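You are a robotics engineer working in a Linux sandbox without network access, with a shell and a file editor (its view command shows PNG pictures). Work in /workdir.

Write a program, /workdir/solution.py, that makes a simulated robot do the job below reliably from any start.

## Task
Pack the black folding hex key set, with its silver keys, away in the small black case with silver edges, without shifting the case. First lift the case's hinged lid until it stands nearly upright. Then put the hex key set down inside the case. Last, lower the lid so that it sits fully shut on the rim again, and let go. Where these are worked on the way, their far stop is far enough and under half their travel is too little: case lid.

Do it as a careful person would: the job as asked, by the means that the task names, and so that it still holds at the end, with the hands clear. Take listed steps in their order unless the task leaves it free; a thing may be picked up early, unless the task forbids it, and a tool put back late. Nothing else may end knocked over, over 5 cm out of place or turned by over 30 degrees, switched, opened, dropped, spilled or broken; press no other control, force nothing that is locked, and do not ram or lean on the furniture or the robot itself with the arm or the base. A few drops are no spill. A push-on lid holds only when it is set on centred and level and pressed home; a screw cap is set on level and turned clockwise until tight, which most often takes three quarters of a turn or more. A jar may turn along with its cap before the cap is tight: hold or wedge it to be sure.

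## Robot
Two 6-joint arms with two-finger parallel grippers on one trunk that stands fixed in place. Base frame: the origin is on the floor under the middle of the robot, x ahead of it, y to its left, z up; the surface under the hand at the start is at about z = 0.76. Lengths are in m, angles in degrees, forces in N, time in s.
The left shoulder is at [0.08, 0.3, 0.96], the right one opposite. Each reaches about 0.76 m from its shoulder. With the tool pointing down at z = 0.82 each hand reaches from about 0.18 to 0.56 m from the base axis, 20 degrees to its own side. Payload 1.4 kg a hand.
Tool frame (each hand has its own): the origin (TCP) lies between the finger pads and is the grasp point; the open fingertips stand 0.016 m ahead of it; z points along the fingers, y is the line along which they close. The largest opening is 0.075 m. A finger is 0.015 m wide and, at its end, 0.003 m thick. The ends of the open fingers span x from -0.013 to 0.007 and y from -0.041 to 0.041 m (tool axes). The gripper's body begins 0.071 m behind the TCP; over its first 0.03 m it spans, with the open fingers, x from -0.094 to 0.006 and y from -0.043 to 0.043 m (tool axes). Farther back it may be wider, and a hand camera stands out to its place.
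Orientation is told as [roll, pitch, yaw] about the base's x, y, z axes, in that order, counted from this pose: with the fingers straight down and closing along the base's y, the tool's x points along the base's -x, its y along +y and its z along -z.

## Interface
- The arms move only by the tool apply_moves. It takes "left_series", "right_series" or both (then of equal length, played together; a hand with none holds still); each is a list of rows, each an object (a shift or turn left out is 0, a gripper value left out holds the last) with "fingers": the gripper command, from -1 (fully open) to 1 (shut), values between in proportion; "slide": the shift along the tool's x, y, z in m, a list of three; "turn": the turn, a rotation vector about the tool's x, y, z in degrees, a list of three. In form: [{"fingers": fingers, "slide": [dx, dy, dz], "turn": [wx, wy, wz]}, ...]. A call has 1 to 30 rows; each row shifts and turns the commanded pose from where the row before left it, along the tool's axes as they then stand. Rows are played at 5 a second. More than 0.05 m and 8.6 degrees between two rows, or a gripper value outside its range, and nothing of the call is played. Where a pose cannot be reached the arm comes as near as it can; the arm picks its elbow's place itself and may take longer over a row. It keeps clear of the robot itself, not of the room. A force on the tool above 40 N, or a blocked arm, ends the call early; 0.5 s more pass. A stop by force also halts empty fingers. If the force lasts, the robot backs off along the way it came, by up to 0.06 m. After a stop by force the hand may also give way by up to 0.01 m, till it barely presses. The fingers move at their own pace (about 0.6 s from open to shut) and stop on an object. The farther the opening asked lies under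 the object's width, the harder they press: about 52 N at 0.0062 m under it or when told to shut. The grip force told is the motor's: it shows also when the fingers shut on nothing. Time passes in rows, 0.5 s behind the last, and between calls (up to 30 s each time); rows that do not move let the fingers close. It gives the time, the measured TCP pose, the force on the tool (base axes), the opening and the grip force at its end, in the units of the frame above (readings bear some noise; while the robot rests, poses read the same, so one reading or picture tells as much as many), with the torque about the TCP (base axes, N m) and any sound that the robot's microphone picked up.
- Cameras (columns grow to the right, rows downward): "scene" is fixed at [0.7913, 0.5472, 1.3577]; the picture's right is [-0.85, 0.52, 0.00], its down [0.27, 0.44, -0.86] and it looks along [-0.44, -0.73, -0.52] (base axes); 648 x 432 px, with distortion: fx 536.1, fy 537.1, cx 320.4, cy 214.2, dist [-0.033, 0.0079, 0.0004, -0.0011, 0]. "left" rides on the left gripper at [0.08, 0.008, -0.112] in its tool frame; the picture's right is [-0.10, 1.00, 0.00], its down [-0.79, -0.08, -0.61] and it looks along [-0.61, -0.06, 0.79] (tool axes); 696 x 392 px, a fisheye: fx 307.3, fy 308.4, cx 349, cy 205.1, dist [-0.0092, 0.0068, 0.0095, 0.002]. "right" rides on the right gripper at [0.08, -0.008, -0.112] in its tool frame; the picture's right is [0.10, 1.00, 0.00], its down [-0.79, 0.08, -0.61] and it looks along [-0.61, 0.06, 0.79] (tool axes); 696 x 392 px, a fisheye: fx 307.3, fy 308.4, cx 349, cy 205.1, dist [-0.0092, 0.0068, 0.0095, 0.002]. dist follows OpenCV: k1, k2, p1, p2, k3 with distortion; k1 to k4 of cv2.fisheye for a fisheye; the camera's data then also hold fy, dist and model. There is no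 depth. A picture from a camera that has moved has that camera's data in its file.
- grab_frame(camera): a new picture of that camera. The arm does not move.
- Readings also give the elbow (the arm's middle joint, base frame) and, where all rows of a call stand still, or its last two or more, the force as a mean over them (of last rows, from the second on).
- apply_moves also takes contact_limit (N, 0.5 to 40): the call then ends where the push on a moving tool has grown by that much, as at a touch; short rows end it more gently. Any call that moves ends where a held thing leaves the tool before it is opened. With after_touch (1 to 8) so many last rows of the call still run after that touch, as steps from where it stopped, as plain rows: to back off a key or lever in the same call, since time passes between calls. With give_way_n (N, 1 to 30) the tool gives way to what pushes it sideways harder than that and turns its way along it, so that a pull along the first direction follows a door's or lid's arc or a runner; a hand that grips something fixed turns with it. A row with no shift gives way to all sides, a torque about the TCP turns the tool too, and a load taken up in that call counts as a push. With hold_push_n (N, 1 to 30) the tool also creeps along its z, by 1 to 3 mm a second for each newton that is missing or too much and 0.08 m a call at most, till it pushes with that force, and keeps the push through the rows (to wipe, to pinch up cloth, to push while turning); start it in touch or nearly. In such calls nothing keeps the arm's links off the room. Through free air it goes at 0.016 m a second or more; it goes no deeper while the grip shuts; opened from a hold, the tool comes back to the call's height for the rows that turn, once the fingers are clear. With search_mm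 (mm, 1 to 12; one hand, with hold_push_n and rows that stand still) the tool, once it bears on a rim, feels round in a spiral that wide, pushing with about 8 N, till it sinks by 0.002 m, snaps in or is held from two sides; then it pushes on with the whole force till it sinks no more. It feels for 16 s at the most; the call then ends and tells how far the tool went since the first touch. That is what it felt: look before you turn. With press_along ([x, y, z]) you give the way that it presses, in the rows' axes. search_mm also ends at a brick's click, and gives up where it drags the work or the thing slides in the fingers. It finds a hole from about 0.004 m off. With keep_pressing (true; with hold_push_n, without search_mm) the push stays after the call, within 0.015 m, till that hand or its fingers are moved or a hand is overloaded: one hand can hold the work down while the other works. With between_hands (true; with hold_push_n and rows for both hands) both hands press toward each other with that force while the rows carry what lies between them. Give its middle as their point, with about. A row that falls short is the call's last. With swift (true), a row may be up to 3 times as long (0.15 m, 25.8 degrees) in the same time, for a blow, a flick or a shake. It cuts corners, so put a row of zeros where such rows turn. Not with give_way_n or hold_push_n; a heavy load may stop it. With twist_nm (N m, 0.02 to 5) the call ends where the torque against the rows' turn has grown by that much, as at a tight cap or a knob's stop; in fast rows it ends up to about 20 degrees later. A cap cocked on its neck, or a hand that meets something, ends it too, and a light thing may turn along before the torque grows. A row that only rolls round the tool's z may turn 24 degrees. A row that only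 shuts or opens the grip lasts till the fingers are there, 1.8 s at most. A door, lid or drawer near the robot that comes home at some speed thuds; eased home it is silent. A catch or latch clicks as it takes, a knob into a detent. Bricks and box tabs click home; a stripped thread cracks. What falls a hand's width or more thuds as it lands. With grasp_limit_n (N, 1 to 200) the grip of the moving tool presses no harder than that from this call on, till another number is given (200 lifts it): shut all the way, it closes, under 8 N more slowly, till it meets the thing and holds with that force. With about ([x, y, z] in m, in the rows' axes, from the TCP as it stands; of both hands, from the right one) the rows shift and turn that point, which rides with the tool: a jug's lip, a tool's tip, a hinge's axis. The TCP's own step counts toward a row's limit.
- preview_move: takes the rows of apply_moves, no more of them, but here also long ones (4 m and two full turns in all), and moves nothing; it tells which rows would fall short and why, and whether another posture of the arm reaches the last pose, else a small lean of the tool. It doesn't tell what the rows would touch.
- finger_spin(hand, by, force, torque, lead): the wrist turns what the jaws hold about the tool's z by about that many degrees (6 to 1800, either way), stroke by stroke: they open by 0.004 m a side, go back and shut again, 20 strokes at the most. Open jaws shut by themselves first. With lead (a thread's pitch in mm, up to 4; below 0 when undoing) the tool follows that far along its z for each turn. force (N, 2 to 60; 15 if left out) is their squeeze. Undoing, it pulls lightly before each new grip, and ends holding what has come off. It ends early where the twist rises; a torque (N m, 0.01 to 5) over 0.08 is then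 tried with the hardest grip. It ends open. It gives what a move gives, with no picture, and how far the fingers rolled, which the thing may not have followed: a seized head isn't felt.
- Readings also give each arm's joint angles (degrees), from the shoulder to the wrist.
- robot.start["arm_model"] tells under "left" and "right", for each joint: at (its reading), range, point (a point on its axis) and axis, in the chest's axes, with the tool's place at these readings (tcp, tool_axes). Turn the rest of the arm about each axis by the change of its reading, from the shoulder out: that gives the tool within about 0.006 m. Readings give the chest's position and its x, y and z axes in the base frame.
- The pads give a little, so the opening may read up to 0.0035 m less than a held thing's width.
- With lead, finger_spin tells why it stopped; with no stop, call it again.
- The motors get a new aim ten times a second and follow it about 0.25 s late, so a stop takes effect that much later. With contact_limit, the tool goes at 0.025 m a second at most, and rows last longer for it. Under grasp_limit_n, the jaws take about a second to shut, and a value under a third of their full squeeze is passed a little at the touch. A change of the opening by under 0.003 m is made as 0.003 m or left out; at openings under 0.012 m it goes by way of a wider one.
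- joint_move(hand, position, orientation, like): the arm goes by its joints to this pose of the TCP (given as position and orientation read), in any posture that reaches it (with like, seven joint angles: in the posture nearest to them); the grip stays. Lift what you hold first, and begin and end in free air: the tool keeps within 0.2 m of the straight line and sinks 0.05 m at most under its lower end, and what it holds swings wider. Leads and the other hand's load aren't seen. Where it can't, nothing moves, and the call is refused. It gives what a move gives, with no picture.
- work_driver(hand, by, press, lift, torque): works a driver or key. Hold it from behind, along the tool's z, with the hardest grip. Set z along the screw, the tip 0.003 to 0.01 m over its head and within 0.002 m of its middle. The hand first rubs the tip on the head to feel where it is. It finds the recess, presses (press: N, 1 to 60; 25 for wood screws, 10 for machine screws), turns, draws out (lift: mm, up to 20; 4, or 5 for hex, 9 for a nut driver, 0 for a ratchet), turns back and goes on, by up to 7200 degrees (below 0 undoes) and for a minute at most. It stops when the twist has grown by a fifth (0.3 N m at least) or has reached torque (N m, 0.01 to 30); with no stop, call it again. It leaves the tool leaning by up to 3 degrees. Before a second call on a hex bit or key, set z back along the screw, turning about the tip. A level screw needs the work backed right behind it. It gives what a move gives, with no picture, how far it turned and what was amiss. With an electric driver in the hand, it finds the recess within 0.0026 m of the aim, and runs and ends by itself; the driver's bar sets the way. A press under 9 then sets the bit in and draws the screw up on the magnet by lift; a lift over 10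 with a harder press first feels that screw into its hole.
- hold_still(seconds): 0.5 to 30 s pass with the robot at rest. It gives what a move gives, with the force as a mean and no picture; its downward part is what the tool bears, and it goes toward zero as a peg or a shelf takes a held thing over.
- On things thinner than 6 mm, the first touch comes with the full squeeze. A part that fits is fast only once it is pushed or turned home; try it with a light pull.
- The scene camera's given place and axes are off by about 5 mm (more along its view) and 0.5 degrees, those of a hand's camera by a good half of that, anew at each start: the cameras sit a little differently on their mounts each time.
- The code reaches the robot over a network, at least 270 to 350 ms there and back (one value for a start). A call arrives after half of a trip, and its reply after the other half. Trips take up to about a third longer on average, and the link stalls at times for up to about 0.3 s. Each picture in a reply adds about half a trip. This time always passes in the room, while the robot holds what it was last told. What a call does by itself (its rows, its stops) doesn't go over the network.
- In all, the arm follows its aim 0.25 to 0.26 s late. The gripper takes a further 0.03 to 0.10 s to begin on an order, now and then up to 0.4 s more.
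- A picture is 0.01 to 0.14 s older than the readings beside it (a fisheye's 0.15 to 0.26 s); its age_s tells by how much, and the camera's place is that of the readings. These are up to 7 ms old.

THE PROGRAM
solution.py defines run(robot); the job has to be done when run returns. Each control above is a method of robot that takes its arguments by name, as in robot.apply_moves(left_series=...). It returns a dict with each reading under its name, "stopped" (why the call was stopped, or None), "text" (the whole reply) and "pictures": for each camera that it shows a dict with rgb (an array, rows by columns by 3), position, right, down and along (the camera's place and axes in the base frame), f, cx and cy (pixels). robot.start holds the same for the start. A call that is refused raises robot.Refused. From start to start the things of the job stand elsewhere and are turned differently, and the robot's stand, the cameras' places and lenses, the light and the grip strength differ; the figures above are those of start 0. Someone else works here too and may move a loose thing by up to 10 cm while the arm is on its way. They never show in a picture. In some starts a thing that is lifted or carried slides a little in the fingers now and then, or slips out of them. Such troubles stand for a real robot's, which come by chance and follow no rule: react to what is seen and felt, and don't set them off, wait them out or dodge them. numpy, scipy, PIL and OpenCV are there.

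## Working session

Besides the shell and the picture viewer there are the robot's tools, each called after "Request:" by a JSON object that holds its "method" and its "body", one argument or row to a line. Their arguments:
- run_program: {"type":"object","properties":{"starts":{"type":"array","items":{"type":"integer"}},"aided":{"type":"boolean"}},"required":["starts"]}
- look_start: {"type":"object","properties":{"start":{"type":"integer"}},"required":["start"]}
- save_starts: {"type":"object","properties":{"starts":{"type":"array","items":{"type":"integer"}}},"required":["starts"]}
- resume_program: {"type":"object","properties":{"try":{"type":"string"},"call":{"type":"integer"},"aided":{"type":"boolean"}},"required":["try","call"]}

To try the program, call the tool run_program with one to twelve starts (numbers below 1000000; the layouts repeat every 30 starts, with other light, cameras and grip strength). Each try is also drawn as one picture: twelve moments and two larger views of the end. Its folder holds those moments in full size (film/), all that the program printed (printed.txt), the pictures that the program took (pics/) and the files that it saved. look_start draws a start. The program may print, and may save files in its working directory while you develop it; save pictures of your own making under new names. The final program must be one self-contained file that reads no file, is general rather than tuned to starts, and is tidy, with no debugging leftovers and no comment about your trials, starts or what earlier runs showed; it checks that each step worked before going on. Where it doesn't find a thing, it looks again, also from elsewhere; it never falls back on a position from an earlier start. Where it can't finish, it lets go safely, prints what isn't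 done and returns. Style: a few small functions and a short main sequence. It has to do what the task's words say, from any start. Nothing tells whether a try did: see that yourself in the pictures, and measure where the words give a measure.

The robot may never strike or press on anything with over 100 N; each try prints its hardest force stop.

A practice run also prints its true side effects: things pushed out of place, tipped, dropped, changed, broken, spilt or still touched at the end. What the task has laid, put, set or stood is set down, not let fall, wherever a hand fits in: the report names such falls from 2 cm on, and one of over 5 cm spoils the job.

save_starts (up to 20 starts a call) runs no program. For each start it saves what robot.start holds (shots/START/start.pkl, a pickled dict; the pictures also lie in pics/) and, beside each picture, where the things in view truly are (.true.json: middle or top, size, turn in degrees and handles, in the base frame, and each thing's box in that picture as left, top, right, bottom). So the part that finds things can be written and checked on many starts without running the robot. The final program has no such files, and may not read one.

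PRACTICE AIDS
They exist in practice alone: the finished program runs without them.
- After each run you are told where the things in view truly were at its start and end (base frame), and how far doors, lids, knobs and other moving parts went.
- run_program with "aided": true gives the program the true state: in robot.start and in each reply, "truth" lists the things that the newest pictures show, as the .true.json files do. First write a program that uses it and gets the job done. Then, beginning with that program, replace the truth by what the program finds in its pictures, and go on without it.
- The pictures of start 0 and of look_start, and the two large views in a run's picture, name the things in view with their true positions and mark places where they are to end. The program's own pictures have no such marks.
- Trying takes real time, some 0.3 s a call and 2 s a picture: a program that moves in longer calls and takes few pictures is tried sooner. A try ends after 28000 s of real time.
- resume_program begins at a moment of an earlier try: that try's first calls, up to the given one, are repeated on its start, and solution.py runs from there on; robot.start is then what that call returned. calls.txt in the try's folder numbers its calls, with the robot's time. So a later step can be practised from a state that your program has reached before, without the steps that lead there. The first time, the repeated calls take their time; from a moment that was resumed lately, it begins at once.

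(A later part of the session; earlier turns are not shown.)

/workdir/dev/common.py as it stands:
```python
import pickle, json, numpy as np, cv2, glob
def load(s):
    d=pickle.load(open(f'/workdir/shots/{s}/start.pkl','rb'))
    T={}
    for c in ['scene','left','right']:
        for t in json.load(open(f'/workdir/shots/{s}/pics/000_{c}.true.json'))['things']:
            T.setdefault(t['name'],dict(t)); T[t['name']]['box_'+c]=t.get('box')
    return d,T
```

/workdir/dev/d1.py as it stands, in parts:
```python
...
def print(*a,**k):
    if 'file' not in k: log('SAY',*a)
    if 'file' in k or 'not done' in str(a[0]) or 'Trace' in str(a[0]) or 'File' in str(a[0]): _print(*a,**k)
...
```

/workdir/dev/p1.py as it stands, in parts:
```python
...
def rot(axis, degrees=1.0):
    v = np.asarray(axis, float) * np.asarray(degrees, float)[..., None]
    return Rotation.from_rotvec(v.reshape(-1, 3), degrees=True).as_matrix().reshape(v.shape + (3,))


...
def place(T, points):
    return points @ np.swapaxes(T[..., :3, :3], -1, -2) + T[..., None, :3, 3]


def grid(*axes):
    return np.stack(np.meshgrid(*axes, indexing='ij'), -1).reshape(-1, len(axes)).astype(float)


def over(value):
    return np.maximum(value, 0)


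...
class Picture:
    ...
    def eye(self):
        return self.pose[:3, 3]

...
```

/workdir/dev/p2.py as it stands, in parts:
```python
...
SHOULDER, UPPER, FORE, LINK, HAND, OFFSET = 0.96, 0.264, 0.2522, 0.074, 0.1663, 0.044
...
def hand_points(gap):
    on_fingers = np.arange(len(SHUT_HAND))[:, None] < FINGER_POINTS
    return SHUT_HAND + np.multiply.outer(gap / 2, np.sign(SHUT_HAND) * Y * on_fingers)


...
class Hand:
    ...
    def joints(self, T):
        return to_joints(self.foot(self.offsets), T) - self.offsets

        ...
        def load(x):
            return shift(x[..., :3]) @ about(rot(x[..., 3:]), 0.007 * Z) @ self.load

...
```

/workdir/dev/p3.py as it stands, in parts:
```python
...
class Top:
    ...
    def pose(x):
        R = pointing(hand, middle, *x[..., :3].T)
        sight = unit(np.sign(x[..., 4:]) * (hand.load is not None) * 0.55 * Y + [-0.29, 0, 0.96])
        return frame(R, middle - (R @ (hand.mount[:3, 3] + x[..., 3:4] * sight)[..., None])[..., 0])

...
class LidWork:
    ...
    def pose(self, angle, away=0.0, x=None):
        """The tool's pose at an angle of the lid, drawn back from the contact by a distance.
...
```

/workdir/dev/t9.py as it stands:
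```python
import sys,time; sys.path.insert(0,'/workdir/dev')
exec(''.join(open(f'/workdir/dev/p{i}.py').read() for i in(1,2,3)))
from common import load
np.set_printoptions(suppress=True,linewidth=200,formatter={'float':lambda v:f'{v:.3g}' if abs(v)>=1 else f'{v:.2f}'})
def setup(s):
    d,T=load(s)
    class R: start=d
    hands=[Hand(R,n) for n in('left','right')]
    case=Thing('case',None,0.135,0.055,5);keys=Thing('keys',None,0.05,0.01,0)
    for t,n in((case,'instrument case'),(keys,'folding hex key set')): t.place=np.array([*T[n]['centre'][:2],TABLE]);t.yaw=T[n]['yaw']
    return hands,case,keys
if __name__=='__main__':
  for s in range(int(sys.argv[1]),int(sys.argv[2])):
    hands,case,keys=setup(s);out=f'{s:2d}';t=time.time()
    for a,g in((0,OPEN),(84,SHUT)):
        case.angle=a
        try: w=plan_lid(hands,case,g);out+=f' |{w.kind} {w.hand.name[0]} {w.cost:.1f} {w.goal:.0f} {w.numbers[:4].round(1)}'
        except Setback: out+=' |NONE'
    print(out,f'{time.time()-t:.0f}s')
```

View /workdir/runs/033_start128/film.png

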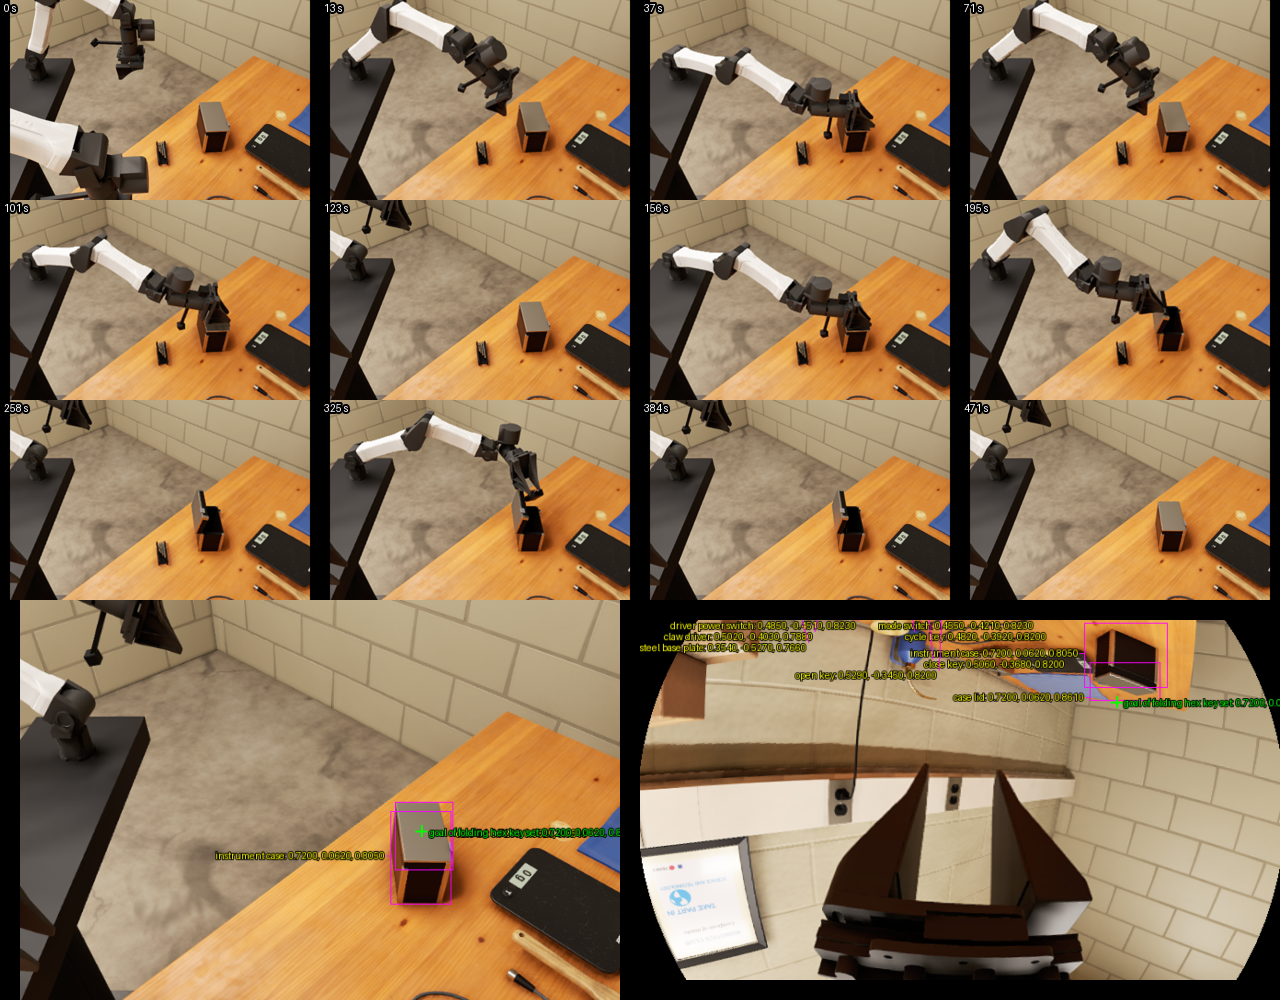

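```bash
cd /workdir && cat dev/vw.py; python3 dev/vw.py runs/033_start128 '^\[(8|15|18|39|42|62|65|95|99)\] . case'; cat dev/t46.py
```

```text
# vw.py run tag... : tiles of views.png whose log lines match (by order of tiles)
import sys,re,cv2,numpy as np
run=sys.argv[1];v=cv2.imread(run+'/views.png');tiles=[v[r:r+320,c:c+320] for r in range(0,v.shape[0],320) for c in range(0,1920,320)]
L=[l for l in open(run+'/log.txt') if re.search(r' q[\d.]+ \[',l)]
sel=[t for t,l in zip(tiles,L) if any(re.search(p,l) for p in sys.argv[2:])][:18]
while len(sel)%6: sel.append(sel[0]*0)
cv2.imwrite('/workdir/viz/a.png',np.vstack([np.hstack(sel[i:i+6]) for i in range(0,len(sel),6)]))
# survey looks: score of the right and the reversed way round
from t23 import *
import copy
class Fake:
    def __init__(s,d,n): s.d,s.n=d,n
    def hold_still(s,**k): return None
    def grab_frame(s,**k): return {'pictures':{s.n:s.d}}
Hand.check=lambda s,r:None
def mk(name):
    return Thing('case',CASE,0.135,0.055,5) if name=='case' else Thing('hex key set', lambda T, a: [(KEYS, T @ rolled(a))], 0.05, 0.01, 0)
def hid(others): return [([slab(HIDDEN,h,0.004)],T) for h,T in zip(((0,RIM),(RIM,LID_TOP)),others)]
if __name__=='__main__':
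 for run in sys.argv[1:]:
    out=[]
    for r,d,h in looks(run):
        name,p,yaw,a=r['thing'];T=r['truth']
        if r['doubt']<0.01 or not r['score'] or r['score']<SEEN or not hasattr(h,'play_left'): continue
        t=T.get('instrument case' if name=='case' else 'folding hex key set')
        if not t or name=='case' and abs(T['case lid']['now'])>3 or name!='case' and t['tilt']>10: continue
        if abs((yaw-t['yaw']+180)%360-180)>90: yaw+=180;flag='!'
        else: flag=''
        h.robot=Fake(d,h.name);sc=[]
        for f in (0,180):
            th=mk(name);th.place,th.yaw,th.angle=p,yaw+f,0;sc.append(copy.copy(h).look(th,0.012,[0],hid(r['others'])) or 0)
        out.append(f"{name[0]}{flag}{sc[0]:.2f}/{sc[0]-sc[1]:+.2f}")
    print(run[8:],*out[:9],flush=True)
```

View /workdir/viz/a.png

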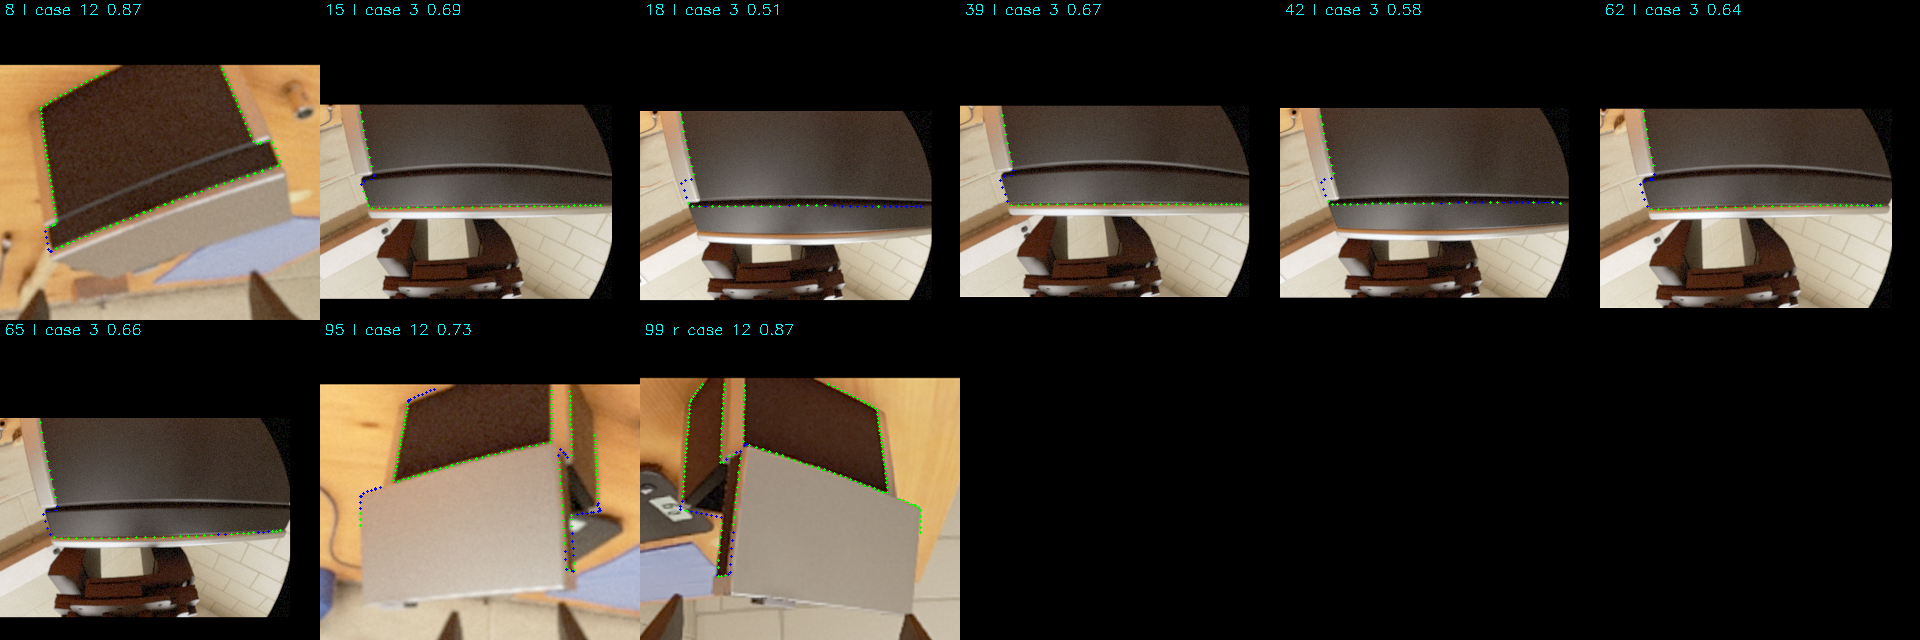

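```bash
cd /workdir/dev && export OMP_NUM_THREADS=1 OPENBLAS_NUM_THREADS=1 && cat t23.py | head -30; cat t49.py | head -30; cat > t58.py <<'E'
from t9 import *
import pickle
run=sys.argv[1];key=np.array(list(map(float,sys.argv[2:5])))
J=pickle.load(open(run+'/joints.pkl','rb'))
hands,case,keys=setup(int(run.split('start')[1])%30)
for i,(name,kind,aim,read,goal,F,gap,ld) in enumerate(J):
    h=hands[name=='right'];T=h.pose(read);P=place(T,hand_points(gap));d=norm(P-key,axis=1)
    if d.min()<0.05: print(i,name,kind,read.round(),'d',round(d.min()*1e3),'pt',hand_points(gap)[d.argmin()]*1e3,'at',(P[d.argmin()]-key)*1e3,ld)
E
python3 t58.py ../runs/033_start129 0.564 -0.31 0.823
```

```text
# true camera poses of looks -> errs.pkl
from t9 import *
import pickle,glob,json,os
CASE=lambda T,a:[(BODY,T),(LID,T@hinged(a))]
def looks(run):
    pics={}
    for f in glob.glob(run+'/pics/*.json'):
        j=json.load(open(f));pics[tuple(np.round(j['position'],4))+tuple(np.round(j['along'],3))]=f[:-5]+'.png'
    for r in pickle.load(open(run+'/looks.pkl','rb')):
        d=r['data'];key=np.r_[d['position'],d['along']];k=min(pics,key=lambda k:norm(np.array(k)-key))
        d=dict(d,rgb=cv2.imread(pics[k])[:,:,::-1].copy());h=Hand.__new__(Hand);vars(h).update(r['hand'])
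        for a in('load',):
            if getattr(h,a) is not None and np.ndim(getattr(h,a))==0: setattr(h,a,None)
        yield r,d,h
if __name__=='__main__':
  for run in sys.argv[1:]:
    out=[]
    for r,d,h in looks(run):
        T=r['truth']
        if r['thing'][0]!='case' or 'instrument case' not in T: continue
        c=T['instrument case'];P=frame(rot(Z,c['yaw']),[*c['centre'][:2],TABLE]);a=T['case lid']['now']
        pic=Picture(d);G=to_pose(h.root,h.read+getattr(h,'offsets',0));h.offsets=np.zeros(6);F=h.pose();pic.pose=F@h.mount;tw=getattr(h,'twist',G[:3,:3]@F[:3,:3].T)
        # x: error of tool (shift, turn about tcp), yaw, lid
        def model(x): return CASE(inv(shift(x[...,:3])@about(rot(x[...,3:6]),F[:3,3]))@P@frame(rot(Z,x[...,6])),a+x[...,7])+h.mask()
        starts=[np.r_[0,0,0,turn_of(tw),0,0],np.r_[(G-F)[:3,3]+P[:3,3]-r['after'][0],turn_of(tw),0,0]]
        if out and out[-1]['name']==h.name: starts.append(out[-1]['x'])
        e=Outline(pic,model(starts[0]),150)
        if e.size<30: continue
        C=starts[0]+RANDOM.normal(size=(6000,8))*[.008,.008,.012,2,2,2,0,0]
        sc=e.contrast(model(C),2,6);starts+=list(C[np.argsort(-sc)[:5]])
# looks at a set that lies rolled: score for each roll and way round
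from t46 import *
import glob
tiles=[]
for run in sorted(glob.glob('/workdir/runs/02[1-9]_*')):
  try: L=list(looks(run))
  except Exception as e: continue
  for r,d,h in L:
    name,p,yaw,a=r['thing'];T=r['truth'];t=T.get('folding hex key set')
    if name=='case' or not t or t['tilt']<30 or t['centre'][2]<0.7 or not hasattr(h,'play_left'): continue
    if np.linalg.norm(np.array(t['centre'][:2])-p[:2])>0.04: continue
    h.robot=Fake(d,h.name);sc=[]
    for roll in (0,90,-90,180):
      for f in (0,180):
        th=mk(name);th.place,th.yaw,th.angle,th.only_spotted=p,t['yaw']+f,roll,False;sc.append(copy.copy(h).look(th,r['doubt'],[roll],hid(r['others'])) or 0)
    print(run[14:],r['n'],r['doubt'],'t',t['tilt'],'took',r['after'][2],np.round(sc,2),flush=True)
96 right f [3 54 47 35 55 -49] d 28 pt [105 -25 -100] at [16.8 16.6 15.2] True
97 right f [3 54 47 35 55 -49] d 27 pt [105 -25 -100] at [15.6 16.7 15] True
98 right f [3 56 51 28 55 -48] d 21 pt [105 -25 -145] at [7.66 -19.5 2.33] True
99 right f [3 56 51 28 55 -48] d 22 pt [105 -25 -145] at [8.07 -20.4 1.97] True
```

```bash
cd /workdir/dev && export OMP_NUM_THREADS=1 OPENBLAS_NUM_THREADS=1 && cat common.py; cat > t59.py <<'E'
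from t9 import *
import pickle,glob
def others(s):
    d,T=load(s);out={}
    ref=T.get('claw driver')
    return T
names={}
for s in range(30):
    for n,t in load(s)[1].items(): names.setdefault(n,(s,t))
for n,(s,t) in names.items(): print(n,s,np.round(t['centre'],3).tolist(),t.get('size'),t.get('yaw'))
E
python3 t59.py | cut -c1-150
```

```text
import pickle, json, numpy as np, cv2, glob
def load(s):
    d=pickle.load(open(f'/workdir/shots/{s}/start.pkl','rb'))
    T={}
    for c in ['scene','left','right']:
        for t in json.load(open(f'/workdir/shots/{s}/pics/000_{c}.true.json'))['things']:
            T.setdefault(t['name'],dict(t)); T[t['name']]['box_'+c]=t.get('box')
    return d,T
case lid 0 [0.579, -0.156, 0.861] None None
folding hex key set 0 [0.494, -0.081, 0.77] [0.094, 0.031, 0.021] 175.0
instrument case 0 [0.579, -0.156, 0.805] [0.135, 0.075, 0.09] -135.0
mode switch 0 [0.526, -0.351, 0.823] None None
cycle key 0 [0.553, -0.321, 0.82] None None
printed wedge 0 [0.383, -0.169, 0.764] [0.026, 0.016, 0.009] -135.0
driver power switch 0 [0.556, -0.38, 0.823] None None
close key 0 [0.576, -0.298, 0.82] None None
steel base plate 0 [0.425, -0.456, 0.766] [0.2, 0.13, 0.012] -135.0
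claw driver 0 [0.573, -0.332, 0.788] [0.17, 0.11, 0.056] -135.0
open key 0 [0.6, -0.274, 0.82] None None
thinnest hex key 0 [0.479, -0.089, 0.782] None None
thin hex key 0 [0.483, -0.085, 0.782] None None
thick hex key 0 [0.487, -0.08, 0.781] None None
thickest hex key 0 [0.491, -0.074, 0.779] None None
flat mailer 0 [0.509, -0.612, 0.781] [0.17, 0.13, 0.042] -107.0
wooden test cylinder 1 [0.619, -0.343, 0.815] [0.072, 0.072, 0.11] -135.0
socket 5 [0.558, 0.091, 0.774] [0.019, 0.018, 0.028] -135.0
driver mains cord 9 [0.737, -0.487, 0.917] None None
```

```bash
cd /workdir/dev && export OMP_NUM_THREADS=1 OPENBLAS_NUM_THREADS=1 && cat > t59.py <<'E'
# least distance of hand and wrist to the other things, from the joint logs
from t9 import *
import pickle,glob
T0=load(0)[1];REL={'pad':(np.array([0,0]),(0.085,0.055),0.826),'cyl':(np.array([0.152,-0.046]),(0.033,0.033),0.87),'sock':(np.array([0.171,0.468]),(0.009,0.009),0.788)}
def origin(T):
    for n in ('claw driver','open key','printed wedge','cycle key','steel base plate'):
        if n in T: return np.array(T[n]['centre'][:2])-T0[n]['centre'][:2]+T0['claw driver']['centre'][:2]
def dist(P,o,k):
    c,h,top=REL[k];d=np.abs((P[:,:2]-o-c)@rot(Z,-135)[:2,:2])-h
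    return norm(over(np.c_[d,P[:,2]-top]),axis=1)
def body(h,q,gap):
    P=hand_points(gap);cam=grid((0.063,0.105),(-0.025,0,0.025),(-0.1,-0.122,-0.145));T=h.pose(q)
    a=np.radians(q+h.offsets);r=0.02+UPPER*np.sin(a[1])+FORE*np.sin(a[1]+a[2]);w=h.root+[r*np.cos(a[0]),r*np.sin(a[0]),UPPER*np.cos(a[1])+FORE*np.cos(a[1]+a[2])]
    return np.r_[place(T,np.r_[P,cam]),w+0.035*np.r_[np.eye(3),-np.eye(3)]]
if __name__=='__main__':
 for run in sorted(glob.glob('../runs/0*')):
    if int(run[8:11])<int(sys.argv[1]): continue
    try: J=pickle.load(open(run+'/joints.pkl','rb'))
    except Exception: continue
    s=int(run.split('start')[1])%30;hands,case,keys=setup(s);o=origin(load(s)[1]);out=[]
    for k in REL:
        best=(9,)
        for i,(name,kind,aim,read,goal,F,gap,ld) in enumerate(J):
            P=body(hands[name=='right'],read,gap);d=dist(P,o,k)
            if d.min()<best[0]: best=(d.min(),i,name[0],'load' if ld else f'gap{gap*1e3:.0f}',int(d.argmin()))
        if best[0]<0.03: out.append(f'{k} {best[0]*1e3:.0f} {best[1:]}')
    if out: print(run[8:],f'L{s}',*out)
E
python3 t59.py 24
```

```text
025_start26 L26 pad 28 (25, 'r', 'gap20', 124)
025_start38 L8 sock 6 (36, 'l', 'gap34', 126)
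026_start68 L8 sock 1 (10, 'l', 'gap34', 126)
026_start69 L9 pad 0 (137, 'r', 'load', 124)
026_start71 L11 pad 0 (107, 'r', 'gap50', 0) sock 29 (91, 'l', 'load', 126)
026_start75 L15 cyl 20 (73, 'r', 'gap75', 0)
026_start83 L23 sock 3 (63, 'l', 'gap50', 1)
027_start69 L9 pad 0 (105, 'r', 'load', 124)
027_start70 L10 pad 4 (73, 'r', 'load', 124)
028_start60 L0 pad 2 (75, 'r', 'gap0', 126)
028_start62 L2 pad 0 (47, 'r', 'gap0', 153) cyl 17 (46, 'r', 'gap0', 113)
028_start65 L5 pad 23 (28, 'r', 'gap0', 64)
029_start62 L2 pad 9 (63, 'r', 'load', 140)
030_start84 L24 sock 17 (45, 'l', 'gap48', 6)
032_start100 L10 pad 0 (62, 'r', 'load', 127)
033_start122 L2 pad 4 (63, 'r', 'load', 143)
033_start128 L8 sock 8 (7, 'l', 'gap34', 126)
033_start129 L9 pad 0 (98, 'r', 'load', 125)
033_start130 L10 pad 2 (78, 'r', 'load', 144)
033_start143 L23 sock 7 (86, 'l', 'gap47', 1)
```

```bash
cd /workdir; ls dev | head -100; wc -l dev/p?.py; ls runs | tail -30
```

```text
arm.py
build.py
chk.py
common.py
d1.py
dbg.py
dims0.pkl
dims1.pkl
drop.py
drops1.pkl
drops2.pkl
e.py
e1.py
e2.py
e3.py
e4.py
e5.py
find.py
fing.pkl
fing2.pkl
jl.py
jl2.py
kin.py
lay.py
lg.sh
lib0.py
models.py
mont.py
old
ov.py
p1.py
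p2.py
p3.py
p4.py
ref.pkl
rs.py
sl.py
sub.py
t1.pkl
t1.py
t10.py
t11.py
t12.py
t13.py
t14.py
t15.py
t16.py
t17.py
t18.py
t19.py
t2.py
t20.py
t21.py
t22.py
t23.py
t24.py
t25.py
t26.py
t27.py
t28.py
t29.py
t3.py
t30.py
t31.py
t32.py
t33.py
t34.py
t35.py
t36.py
t37.py
t38.py
t39.py
t4.py
t40.py
t41.py
t42.py
t43.py
t44.py
t45.py
t46.py
t47.py
t48.py
t49.py
t5.py
t50.py
t51.py
t52.py
t53.py
t54.py
t55.py
t56.py
t57.py
t58.py
t59.py
t6.py
t7.py
t8.py
t9.py
tiles.py
  336 dev/p1.py
  231 dev/p2.py
  313 dev/p3.py
  317 dev/p4.py
 1197 total
029_start78
029_start79
029_start81
030_start58
030_start73
030_start82
030_start84
030_start87
030_start89
031_start100
031_start101
031_start102
031_start103
031_start104
031_start105
031_start106
031_start107
031_start108
031_start109
032_start100
032_start101
032_start106
033_start122
033_start128
033_start129
033_start130
033_start131
033_start140
033_start143
033_start145
```

```bash
cd /workdir; cat dev/p3.py
```

```text
# ---------------------------------------------------------------- plans

OPEN, SHUT = 86.0, -3.0
PINCH_GAP, PICK_GAP, RELEASE_GAP = 0.034, 0.05, 0.039
RAISED = shift(0.04 * Z)
GRASPS = np.array([[-0.037, -55, -1, -22, -25], [0.037, 55, 1, 22, 25]])
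PLACINGS = np.array([[-90, -50, -180, -0.03, -0.02], [270, 50, 180, 0.03, 0.02]])
NO_PLAN = 10
PINCH_FORCE = 4.5  # light enough for the tab to turn between the fingers


def clearance(case, points, angle):
    """How far points are from the case and its lid; negative inside them."""
    gaps = []
    for T, low, high in ((case.pose, 0, RIM), (case.pose @ hinged(angle), RIM, LID_TOP)):
        back = inv(T @ shift((low + high) / 2 * Z))[:3]
        d = np.abs(back[:, :3] @ points.reshape(-1, 3).T + back[:, 3:]) - np.c_[[*HALF, (high - low) / 2]]
        gaps.append(np.sqrt((over(d) ** 2).sum(0)) + np.minimum(d.max(0), 0))
    return np.minimum(*gaps).reshape(points.shape[:-1])


def lift_needed(case, points, margin, outside):
    """How far points, in the open case's frame, must be raised to be reached straight from above with this margin."""
    u, v = np.abs(points[..., 0]) - HALF[0], points[..., 1]
    wall = np.maximum(u, np.abs(v) - HALF[1])
    level = np.where(wall < -0.004 - margin, FLOOR, np.where(wall < 0.002 + margin, RIM + margin, outside))
    lid = (u < 0.002 + margin) & (v > HINGE[1] - 0.08 * np.cos(np.radians(case.angle)) - margin) & (v < 0.06 + margin)
    return (np.where(lid, 0.172 + margin, level) - points[..., 2]).max(-1)


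def over_case(case, points, margin):
    return (np.abs(place(inv(case.pose), points)[..., :2]) < HALF + margin).all(-1)


def stand_gap(points):
    return np.maximum(points[..., 0] - 0.215, points[..., 2] - 0.905)


def room(case, points):
    """How far points are from all that a travelling hand must keep clear of."""
    return np.minimum.reduce([clearance(case, points, case.angle), points[..., 2] - CLUTTER, stand_gap(points)])


def lowness(points):
    """A cost for hand points that come down among the other things on the top, or near the robot's stand."""
    lowest = points[..., 2].min(-1)
    return sunk(lowest) + 2000 * over(TABLE + 0.02 - lowest) + 2000 * over(-stand_gap(points).min(-1))


def pointing(hand, target, heading, pitch, roll):
    """Tool axes for a heading that is counted from the line from the arm's base to the target."""
    way = target - hand.root
    return rot(Z, np.degrees(np.arctan2(way[1], way[0])) + heading) @ rot(Y, 90 + pitch) @ rot(Z, roll)


def plan_path(hand, goal, case):
    """Joint angles that lead to the goal through free air: the arm is raised on the way as little as will do."""
    lifts = grid((0, 4, 8, 12, 17, 23, 30, 40), (0, 0.7, 1.2, -0.5))
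    raised = lifts[:, :1] * (np.outer(lifts[:, 1], [0, 0, 1, 0, 0, 0]) - [0, 1, 0, 0, 0, 0])
    corners = [hand.read + 0 * raised, hand.read + raised, goal + raised, goal + 0 * raised]
    paths = np.concatenate([np.linspace(a, b, n, axis=1) for a, b, n in zip(corners, corners[1:], (12, 30, 12))], 1)
    at = place(hand.pose(paths), hand.points())
    free = room(case, at)
    wanted = np.minimum(*(free[:, [i]] + 0.5 * norm(at - at[:, [i]], axis=-1) for i in (0, -1))).clip(max=0.035)
    best = (1000 * over(wanted - free - 0.002).max((1, 2)) + 5 * strain(paths[:, 11:-11]).max(1) + lifts[:, 0] / 4).argmin()
    return [corner[best] for corner in corners[1:]] if best else [goal]


class Top:
    """The bench top as a picture shows it: where its wood is bare, but for the hex key set, and where it ends."""
    CELLS = grid(np.arange(200) * 0.004, np.arange(200) * 0.004 - 0.4, [TABLE])

    def __init__(self, pic, keys):
        red, warm = pic.planes
        plain = cv2.erode(red, np.ones((2, 2))) > 0.72 * cv2.medianBlur(red.astype(np.uint8), 21)
        bare = pic.shows(pic.wood * plain * (warm > 0.5 * np.quantile(warm, 0.97)), self.CELLS)
        own = pic.covered(self.CELLS, [(KEYS_MASK, keys.pose @ shift(0.005 * k)) for k in (X, -X, Y, -Y)])
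        self.spaces = 0.004 * distance_transform_edt((bare | own).reshape(200, 200))
        inner = self.CELLS[self.spaces.ravel() > min(0.035, self.spaces.max() / 2)]
        self.edges = ConvexHull(np.r_[inner, [keys.place]][:, :2]).equations

    def space(self, points):
        """How far points are from anything but bare wood."""
        return map_coordinates(self.spaces, np.moveaxis((points - self.CELLS[0])[..., :2] / 0.004, -1, 0), order=1)

    def outside(self, points):
        """How far points are beyond the inner part of the top."""
        return over((points[..., :2] @ self.edges[:, :2].T + self.edges[:, 2]).max(-1))


def plan_view(hand, thing, case, top, near):
    """Joint angles, close to those near, from which the hand's camera has the whole thing in view.

    An open lid is seen partly from its side, which tells its angle. What the hand holds is kept out of the way and over the top.
    """
    middle, points = thing.place + (thing.height + 0.0003 * thing.angle * (thing is case)) * Z, hand.points()
    best = 0.16 + thing.size * 0.75 + 0.0005 * thing.angle * (thing is case)

    def pose(x):
        R = pointing(hand, middle, *x[..., :3].T)
        sight = unit(np.sign(x[..., 4:]) * (hand.load is not None) * 0.55 * Y + [-0.29, 0, 0.96])
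        return frame(R, middle - (R @ (hand.mount[:3, 3] + x[..., 3:4] * sight)[..., None])[..., 0])

    def cost(x):
        q, at = hand.joints(pose(x)), place(pose(x), points)
        sight = np.abs(unit(place(pose(x), hand.mount[:3, 3])[:, 0] - middle) @ (case.pose @ hinged(case.angle))[:3, :3])
        poor = 15 * (x[:, 3] - best) + (over(55 - x[:, 1]) / 20) ** 2 + 15 * over(sight[:, 2] - 0.8) * (thing is case)
        if hand.load is not None:
            poor += 80 * top.outside(pose(x)[:, :3, 3])
        elif thing is case and len(case.angles) > 1:
            poor += 12 * over(0.5 - sight[:, 0])
        return strain(q) + 300 * over(0.04 - room(case, at).min(-1)) + poor + (norm(q - near, axis=1) / 70) ** 2

    return hand.joints(pose(cheapest(cost, [-60, 25, -100, best, -1], [60, 88, 100, best + 0.15, 1], 2000)[1]))


class LidWork:
    """A way to turn the lid: a point of the fingertips stays on a point of the lid, while the hand turns by a share of the lid's angle.

    The fingers pinch the tab by its sides, from the front or, to draw it, from behind the hinge; or, shut, they hook the tab
    from below, lift the lid's underside or push its top. The numbers are the hand's heading, pitch and roll, that share,
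    which corner of the fingertips touches, and where along the lid or how far the fingers reach past the tab.
    """
    RANGES = {'pinch': ([-8, -30, 0, -0.5, -1, 0], [8, 88, 0, 1, 1, 0]),
              'draw': ([-8, -88, 0, -0.5, -1, 0], [8, -30, 0, 1, 1, 0.009]),
              'hook': ([-85, -5, -113, -0.3, -1, 0], [85, 60, 113, 0.7, 1, 0]),
              'lift': ([-85, -15, -113, -0.3, -1, -0.045], [85, 85, 113, 0.7, 1, 0.045]),
              'push': ([-85, 0, -113, -0.3, -1, -0.058], [85, 90, 113, 0.7, 1, 0.058])}
    SPOTS = {'pinch': [-0.04, -0.04, 0.1105], 'draw': [-0.04, -0.04, 0.1105], 'hook': [-0.04, -0.04, 0.097],
             'lift': [0, -0.025, 0.088], 'push': [0, -0.024, 0.113]}
    OUTWARD = {'pinch': [0, -0.5, 0.7], 'hook': [0, -1, -0.2], 'lift': [0, -1, -0.3], 'push': [0, 0, 1.5]}

    def __init__(self, kind, hand, case, start, goal):
        self.kind, self.hand, self.case, self.start, self.goal = kind, hand, case, start, goal
        self.gap = PINCH_GAP if kind in ('pinch', 'draw') else 0
        self.cost, self.numbers = cheapest(self.costs, *self.RANGES[kind], 1000)
        self.numbers[4] = np.copysign(1, self.numbers[4])

    def adjust(self):
        """Fits the plan to the newest measure of the case."""
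        self.start = self.case.angle
        self.cost, self.numbers = cheapest(self.costs, *around(self.numbers, *self.RANGES[self.kind]), 300)

    def contact(self, x):
        """The tool's axes at the start and the point of the fingertips."""
        if self.gap:
            R = rot(Z, self.case.yaw + x[..., 0]) @ rot(X, x[..., 1]) @ rot(Y, 180) @ rot(Z, np.where(x[..., 4] < 0, -90, 90))
            return R, [0.0045, 0, 0.013] - x[..., 5:] * Z
        return pointing(self.hand, self.case.place, *x[..., :3].T), np.where(x[..., 4:5] < 0, [-0.0055, 0, 0.0135], [0.0045, 0, 0.0135])

    def pose(self, angle, away=0.0, x=None):
        """The tool's pose at an angle of the lid, drawn back from the contact by a distance.

        Pushing the lid toward the hinge would tip the light case: so a pinched tab is led a little outside its arc,
        and lifting fingers keep away from the upright lid's edge.
        """
        x = self.numbers if x is None else x
        (R, tip), lid = self.contact(x), self.case.pose @ hinged(angle)
        R = rot(-lid[:3, 0], x[..., 3] * (angle - self.start)) @ R
        slack = 0.0012 * min(abs(angle - self.start) / 6, 1) * (self.gap > 0 and angle > 15)
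        inward = 0.008 * np.sin(np.radians(angle)) ** 2 * (self.kind == 'lift')
        spot = place(lid, self.SPOTS[self.kind] + x[..., 5:] * X * (self.gap == 0) + (inward - slack) * Y).reshape(x.shape[:-1] + (3,))
        back = unit(R @ [-1, 0, -0.3] if self.kind == 'draw' else lid[:3, :3] @ self.OUTWARD[self.kind] - R[..., 2])
        return frame(R, spot - (R @ tip[..., None])[..., 0] + away * back)

    def progress(self):
        """The lid's angle that goes with where the hand is."""
        angles = np.arange(-6, 95.0)
        return angles[np.argmin([norm((self.pose(a) - self.hand.pose())[:3, 3]) for a in angles])]

    def costs(self, x):
        points, first, last = hand_points(self.gap), over(self.start), over(self.goal)
        wanted = np.minimum(0.12 * norm(points - self.contact(x)[1][..., None, :], axis=-1) - 0.004, 0.008)
        costs = []
        for angle, away in [(first, 0.04), (first, 0.02), (last, 0.035)] + [(a, 0) for a in np.linspace(first, last, 5)]:
            T = self.pose(angle, away, x)
            at, axes = place(T, points), (self.case.pose @ hinged(angle))[:3, :3].T @ T[:, :3, :3]
            clash = over(wanted - clearance(self.case, at, angle)).max(-1)
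            costs.append(strain(self.hand.joints(T)) + lowness(at) + 2000 * clash + self.awkward(axes, x))
        return np.max(costs, 0) + 0.5 * np.mean(costs, 0) + 0.3 * x[:, 3] ** 2 + 0.3 * (x[:, 5] / 0.05) ** 2

    def awkward(self, axes, x):
        """How badly the tool's axes, given in the lid's frame, suit the contact."""
        if self.gap:
            corner = unit(axes[:, :, 0] + axes[:, :, 2]) @ unit(Y - Z)
            own = 20 * over(axes[:, 1, 2] - 0.1) + 100 * (0.009 - x[:, 5]) + (self.start > 20) if self.kind == 'draw' else 3 * (self.goal > 60) + (x[:, 0] / 3) ** 2
            return 1 + own + 1.2 * (1 - corner) ** 2 + 100 * over(0.1 - corner) + 0.5 * (x[:, 0] / 8) ** 2
        if self.kind == 'hook':
            return 1.6 + 10 * over(-axes[:, 2, 2] - 0.1) ** 2 + 10 * over(-axes[:, 2, 0] - 0.1) ** 2 + 3 * over(0.6 - axes[:, 1, 2])
        return (4 if self.kind == 'lift' else 2) * over(0.6 - axes[:, 2, 2] * (1 if self.kind == 'lift' else -1)) ** 2


def plan_lid(hands, case, goal, tried):
    """The first stroke of the easiest way to turn the lid to the goal in one or two.

    Drawing it all the way would drag the case a little, and ways that were tried again and again give place.
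    """
    def strokes(start, end):
        suits = {'pinch': end > 20, 'draw': start < end, 'hook': start < end < 60, 'lift': 15 < start < end, 'push': end < start}
        return [LidWork(kind, hand, case, start, end) for kind in suits if suits[kind] for hand in hands]

    extra = {work: 3.5 * (work.kind == 'draw' and goal - case.angle > 70) for work in strokes(case.angle, goal)}
    for midway in case.angle + np.array([0.55, 0.75]) * (goal - case.angle):
        extra |= dict.fromkeys(strokes(case.angle, midway), 0.5 + min(work.cost for work in strokes(midway, goal)))
    works = [work for work in extra if work.cost < NO_PLAN]
    return min(works, default=None, key=lambda work: work.cost + extra[work] + over(tried.count((work.kind, work.hand)) - 1))


def pick_gap(x):
    return PICK_GAP + 0.0009 * np.abs(x[..., 4]) - 0.0004 * np.abs(x[..., 3])


def grasp(x):
    """The tool as it holds the hex key set, its fingertips just clear of the top.

    The numbers are the place along the set, the tilt toward an end and which way round the hand is; then its lean to one
    side and its twist, which the set follows as the fingers shut.
    """
    R = rot(Y, 180 + x[..., 1]) @ rot(Z, np.where(x[..., 2] < 0, 180, 0))
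    tilt, lean = np.radians(np.abs(x[..., 1:2])), np.radians(np.abs(x[..., 3:4]))
    height = 0.0012 + 0.009 * np.cos(tilt) + 0.008 * np.sin(tilt) + (pick_gap(x)[..., None] / 2 + 0.002) * np.sin(lean)
    return frame(R, x[..., :1] * X + height * Z - R @ [-0.001, 0, 0.007])


def pick_pose(lying, x):
    return lying @ about(rot(Z, x[..., 4]) @ rot(X, x[..., 3]), KEYS_MIDDLE + x[..., :1] * X) @ grasp(x)


def backed(T, height):
    """The tool drawn back along its fingers till it stands so much higher."""
    return T @ shift(height / T[..., 2, 2:3] * Z)


def held(roll, x):
    """The pose of the hex key set in the tool's frame, once the fingers have shut on it."""
    return inv(grasp(x)) @ rolled(roll)


def grasp_cost(x):
    """A cost for grasps that are askew, and so may miss, or that bring the fingers or the gripper's body too near the top."""
    heights = place(pick_pose(np.eye(4), x), hand_points(pick_gap(x)))[..., 2]
    body, askew = heights[..., FINGER_POINTS:].min(-1), (x[..., 3] / 7) ** 2 + over(np.abs(x[..., 3]) - 12) + (x[..., 4] / 8) ** 2
    return 2000 * (over(-heights.min(-1)) + over(0.012 - body)) + 60 * over(0.035 - body) + askew + 0.3 * (x[..., 0] / 0.035) ** 2


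def pick_cost(hand, case, lying, x, height=0.05):
    """A cost for the way down to a grasp from this height, and up again with the set, past the case."""
    T = pick_pose(lying, x)
    way = np.stack([backed(T, share * height) for share in (0, 0.5, 1)])
    own = clearance(case, place(way[::2], hand_points(pick_gap(x))), case.angle).min((0, -1))
    carried = clearance(case, place(way @ inv(T) @ lying, KEYS_POINTS), case.angle).min(-1)
    tight = over(np.maximum(0.012 - own, np.minimum(carried[0], 0.012) - carried.min(0)))
    q = hand.joints(way[::2])
    stretched = 5 * (over(26 - q[..., 2]) / 14) ** 2  # a stretched arm cannot be led finely
    return (strain(q) + np.minimum(stretched, 5)).max(0) + 500 * tight + 5000 * over(tight - 0.009)


def placing(case, load, x):
    """The tool when the set is as deep in the case as it gets, the tool over the rim before that, and what it costs.

    The numbers are the set's heading, slope and roll, and where its middle is in the case. It must come to lie flat:
    so it is not left leaning on a wall, and neither the rim nor a finger that lies under it sends it tumbling.
    """
    lying = frame(rot(Z, x[:, 0]) @ rot(Y, x[:, 1]) @ rot(X, x[:, 2]), x[:, 3:5] @ [X, Y]) @ shift(-KEYS_MIDDLE)
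    T = lying @ inv(load)
    keys, own = place(lying, KEYS_POINTS), place(T, hand_points(RELEASE_GAP))
    alone = np.array([lift_needed(case, keys, margin, 0.2) for margin in (0.004, 0.008)])
    tight, easy = np.maximum(alone, [lift_needed(case, own, margin, 0.04) for margin in (0.003, 0.007)])
    lowest, askew = keys[np.arange(len(x)), keys[..., 2].argmin(1)], np.abs(np.sin(np.radians(x[:, 0])))
    fall, free_fall = tight - FLOOR - 0.01, tight + lowest[:, 2] - FLOOR
    space = HALF[0] - 0.004 + lowest[:, 0] * np.sign(lying[:, 0, 0] * x[:, 1])
    leaning = 200 * over(0.09 - space) + 8 * over(askew - 0.15) + 60 * over(askew - 0.33)
    tumbling = 5 * over(np.abs(T[:, 2, 1]) * np.hypot(x[:, 1], 20) + 110 * free_fall - 21)
    grazing = [200, 40] @ np.minimum(alone + lowest[:, 2] - FLOOR, 0.09) + 25 * np.minimum(easy - tight, 0.04)
    cost = 60 * fall + 40 * free_fall + 200 * over(fall - 0.04) + leaning + tumbling + grazing
    down, above = (case.pose @ shift(lift[:, None] * Z) @ T for lift in (tight, np.maximum(tight, RIM + 0.012 - lowest[:, 2])))
    return down, above, cost + 0.4 * (x[:, 2] / 90) ** 2 + lowness(place(down, hand_points(RELEASE_GAP)[FINGER_POINTS:]))


def placing_cost(hand, case, load, x):
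    down, above, cost = placing(case, load, x)
    return cost + np.maximum(strain(hand.joints(down)), strain(hand.joints(RAISED @ above)))


def best_hand(hands, cost, *bounds):
    """The least cost(hand, numbers), its numbers and its hand."""
    return min(((*cheapest(lambda x: cost(hand, x), *bounds), hand) for hand in hands), key=lambda plan: plan[0])


def plan_pick(hands, keys, case):
    """The cost, the numbers and the hand of the grasp from which the set can best be put into the case."""
    def cost(hand, x):
        return grasp_cost(x) + pick_cost(hand, case, keys.pose, x) + placing_cost(hand, case, held(keys.angle, x), x[:, 5:])

    return best_hand(hands, cost, *np.c_[GRASPS * [1, 1, 1, 1, 0], PLACINGS], 40000)


def plan_regrasp(hands, keys, case, top):
    """How to lay the set on a bare place from which it is best put into the case: the whole cost, the hand, the grasp and the place."""
    def lying(x):
        return frame(rot(Z, x[..., 7]), keys.place + x[..., 5:7] @ [X, Y])

    def packing(hand, x):
        return grasp_cost(x) + placing_cost(hand, case, held(keys.angle, x), x[:, 5:])

    def moving(hand, x):
        free = top.space(place(lying(x), KEYS_POINTS)).min(-1)
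        there = pick_cost(hand, case, lying(x), x[:, :5] * [1, 1, 1, 0, 0]) + pick_cost(second, case, lying(x), wanted)
        return grasp_cost(x) + pick_cost(hand, case, keys.pose, x) + there + 1000 * over(0.04 - free) + 30 * over(0.07 - free) + 5 * norm(x[:, 5:7], axis=1)

    last_cost, wanted, second = best_hand(hands, packing, *np.c_[GRASPS * [1, 0.8, 1, 0, 0], PLACINGS], 40000)
    first_cost, x, first = best_hand(hands, moving, *np.c_[GRASPS, np.outer([-1, 1], [0.25, 0.4, 180])], 30000)
    return first_cost + last_cost, first, x, lying(x)
```

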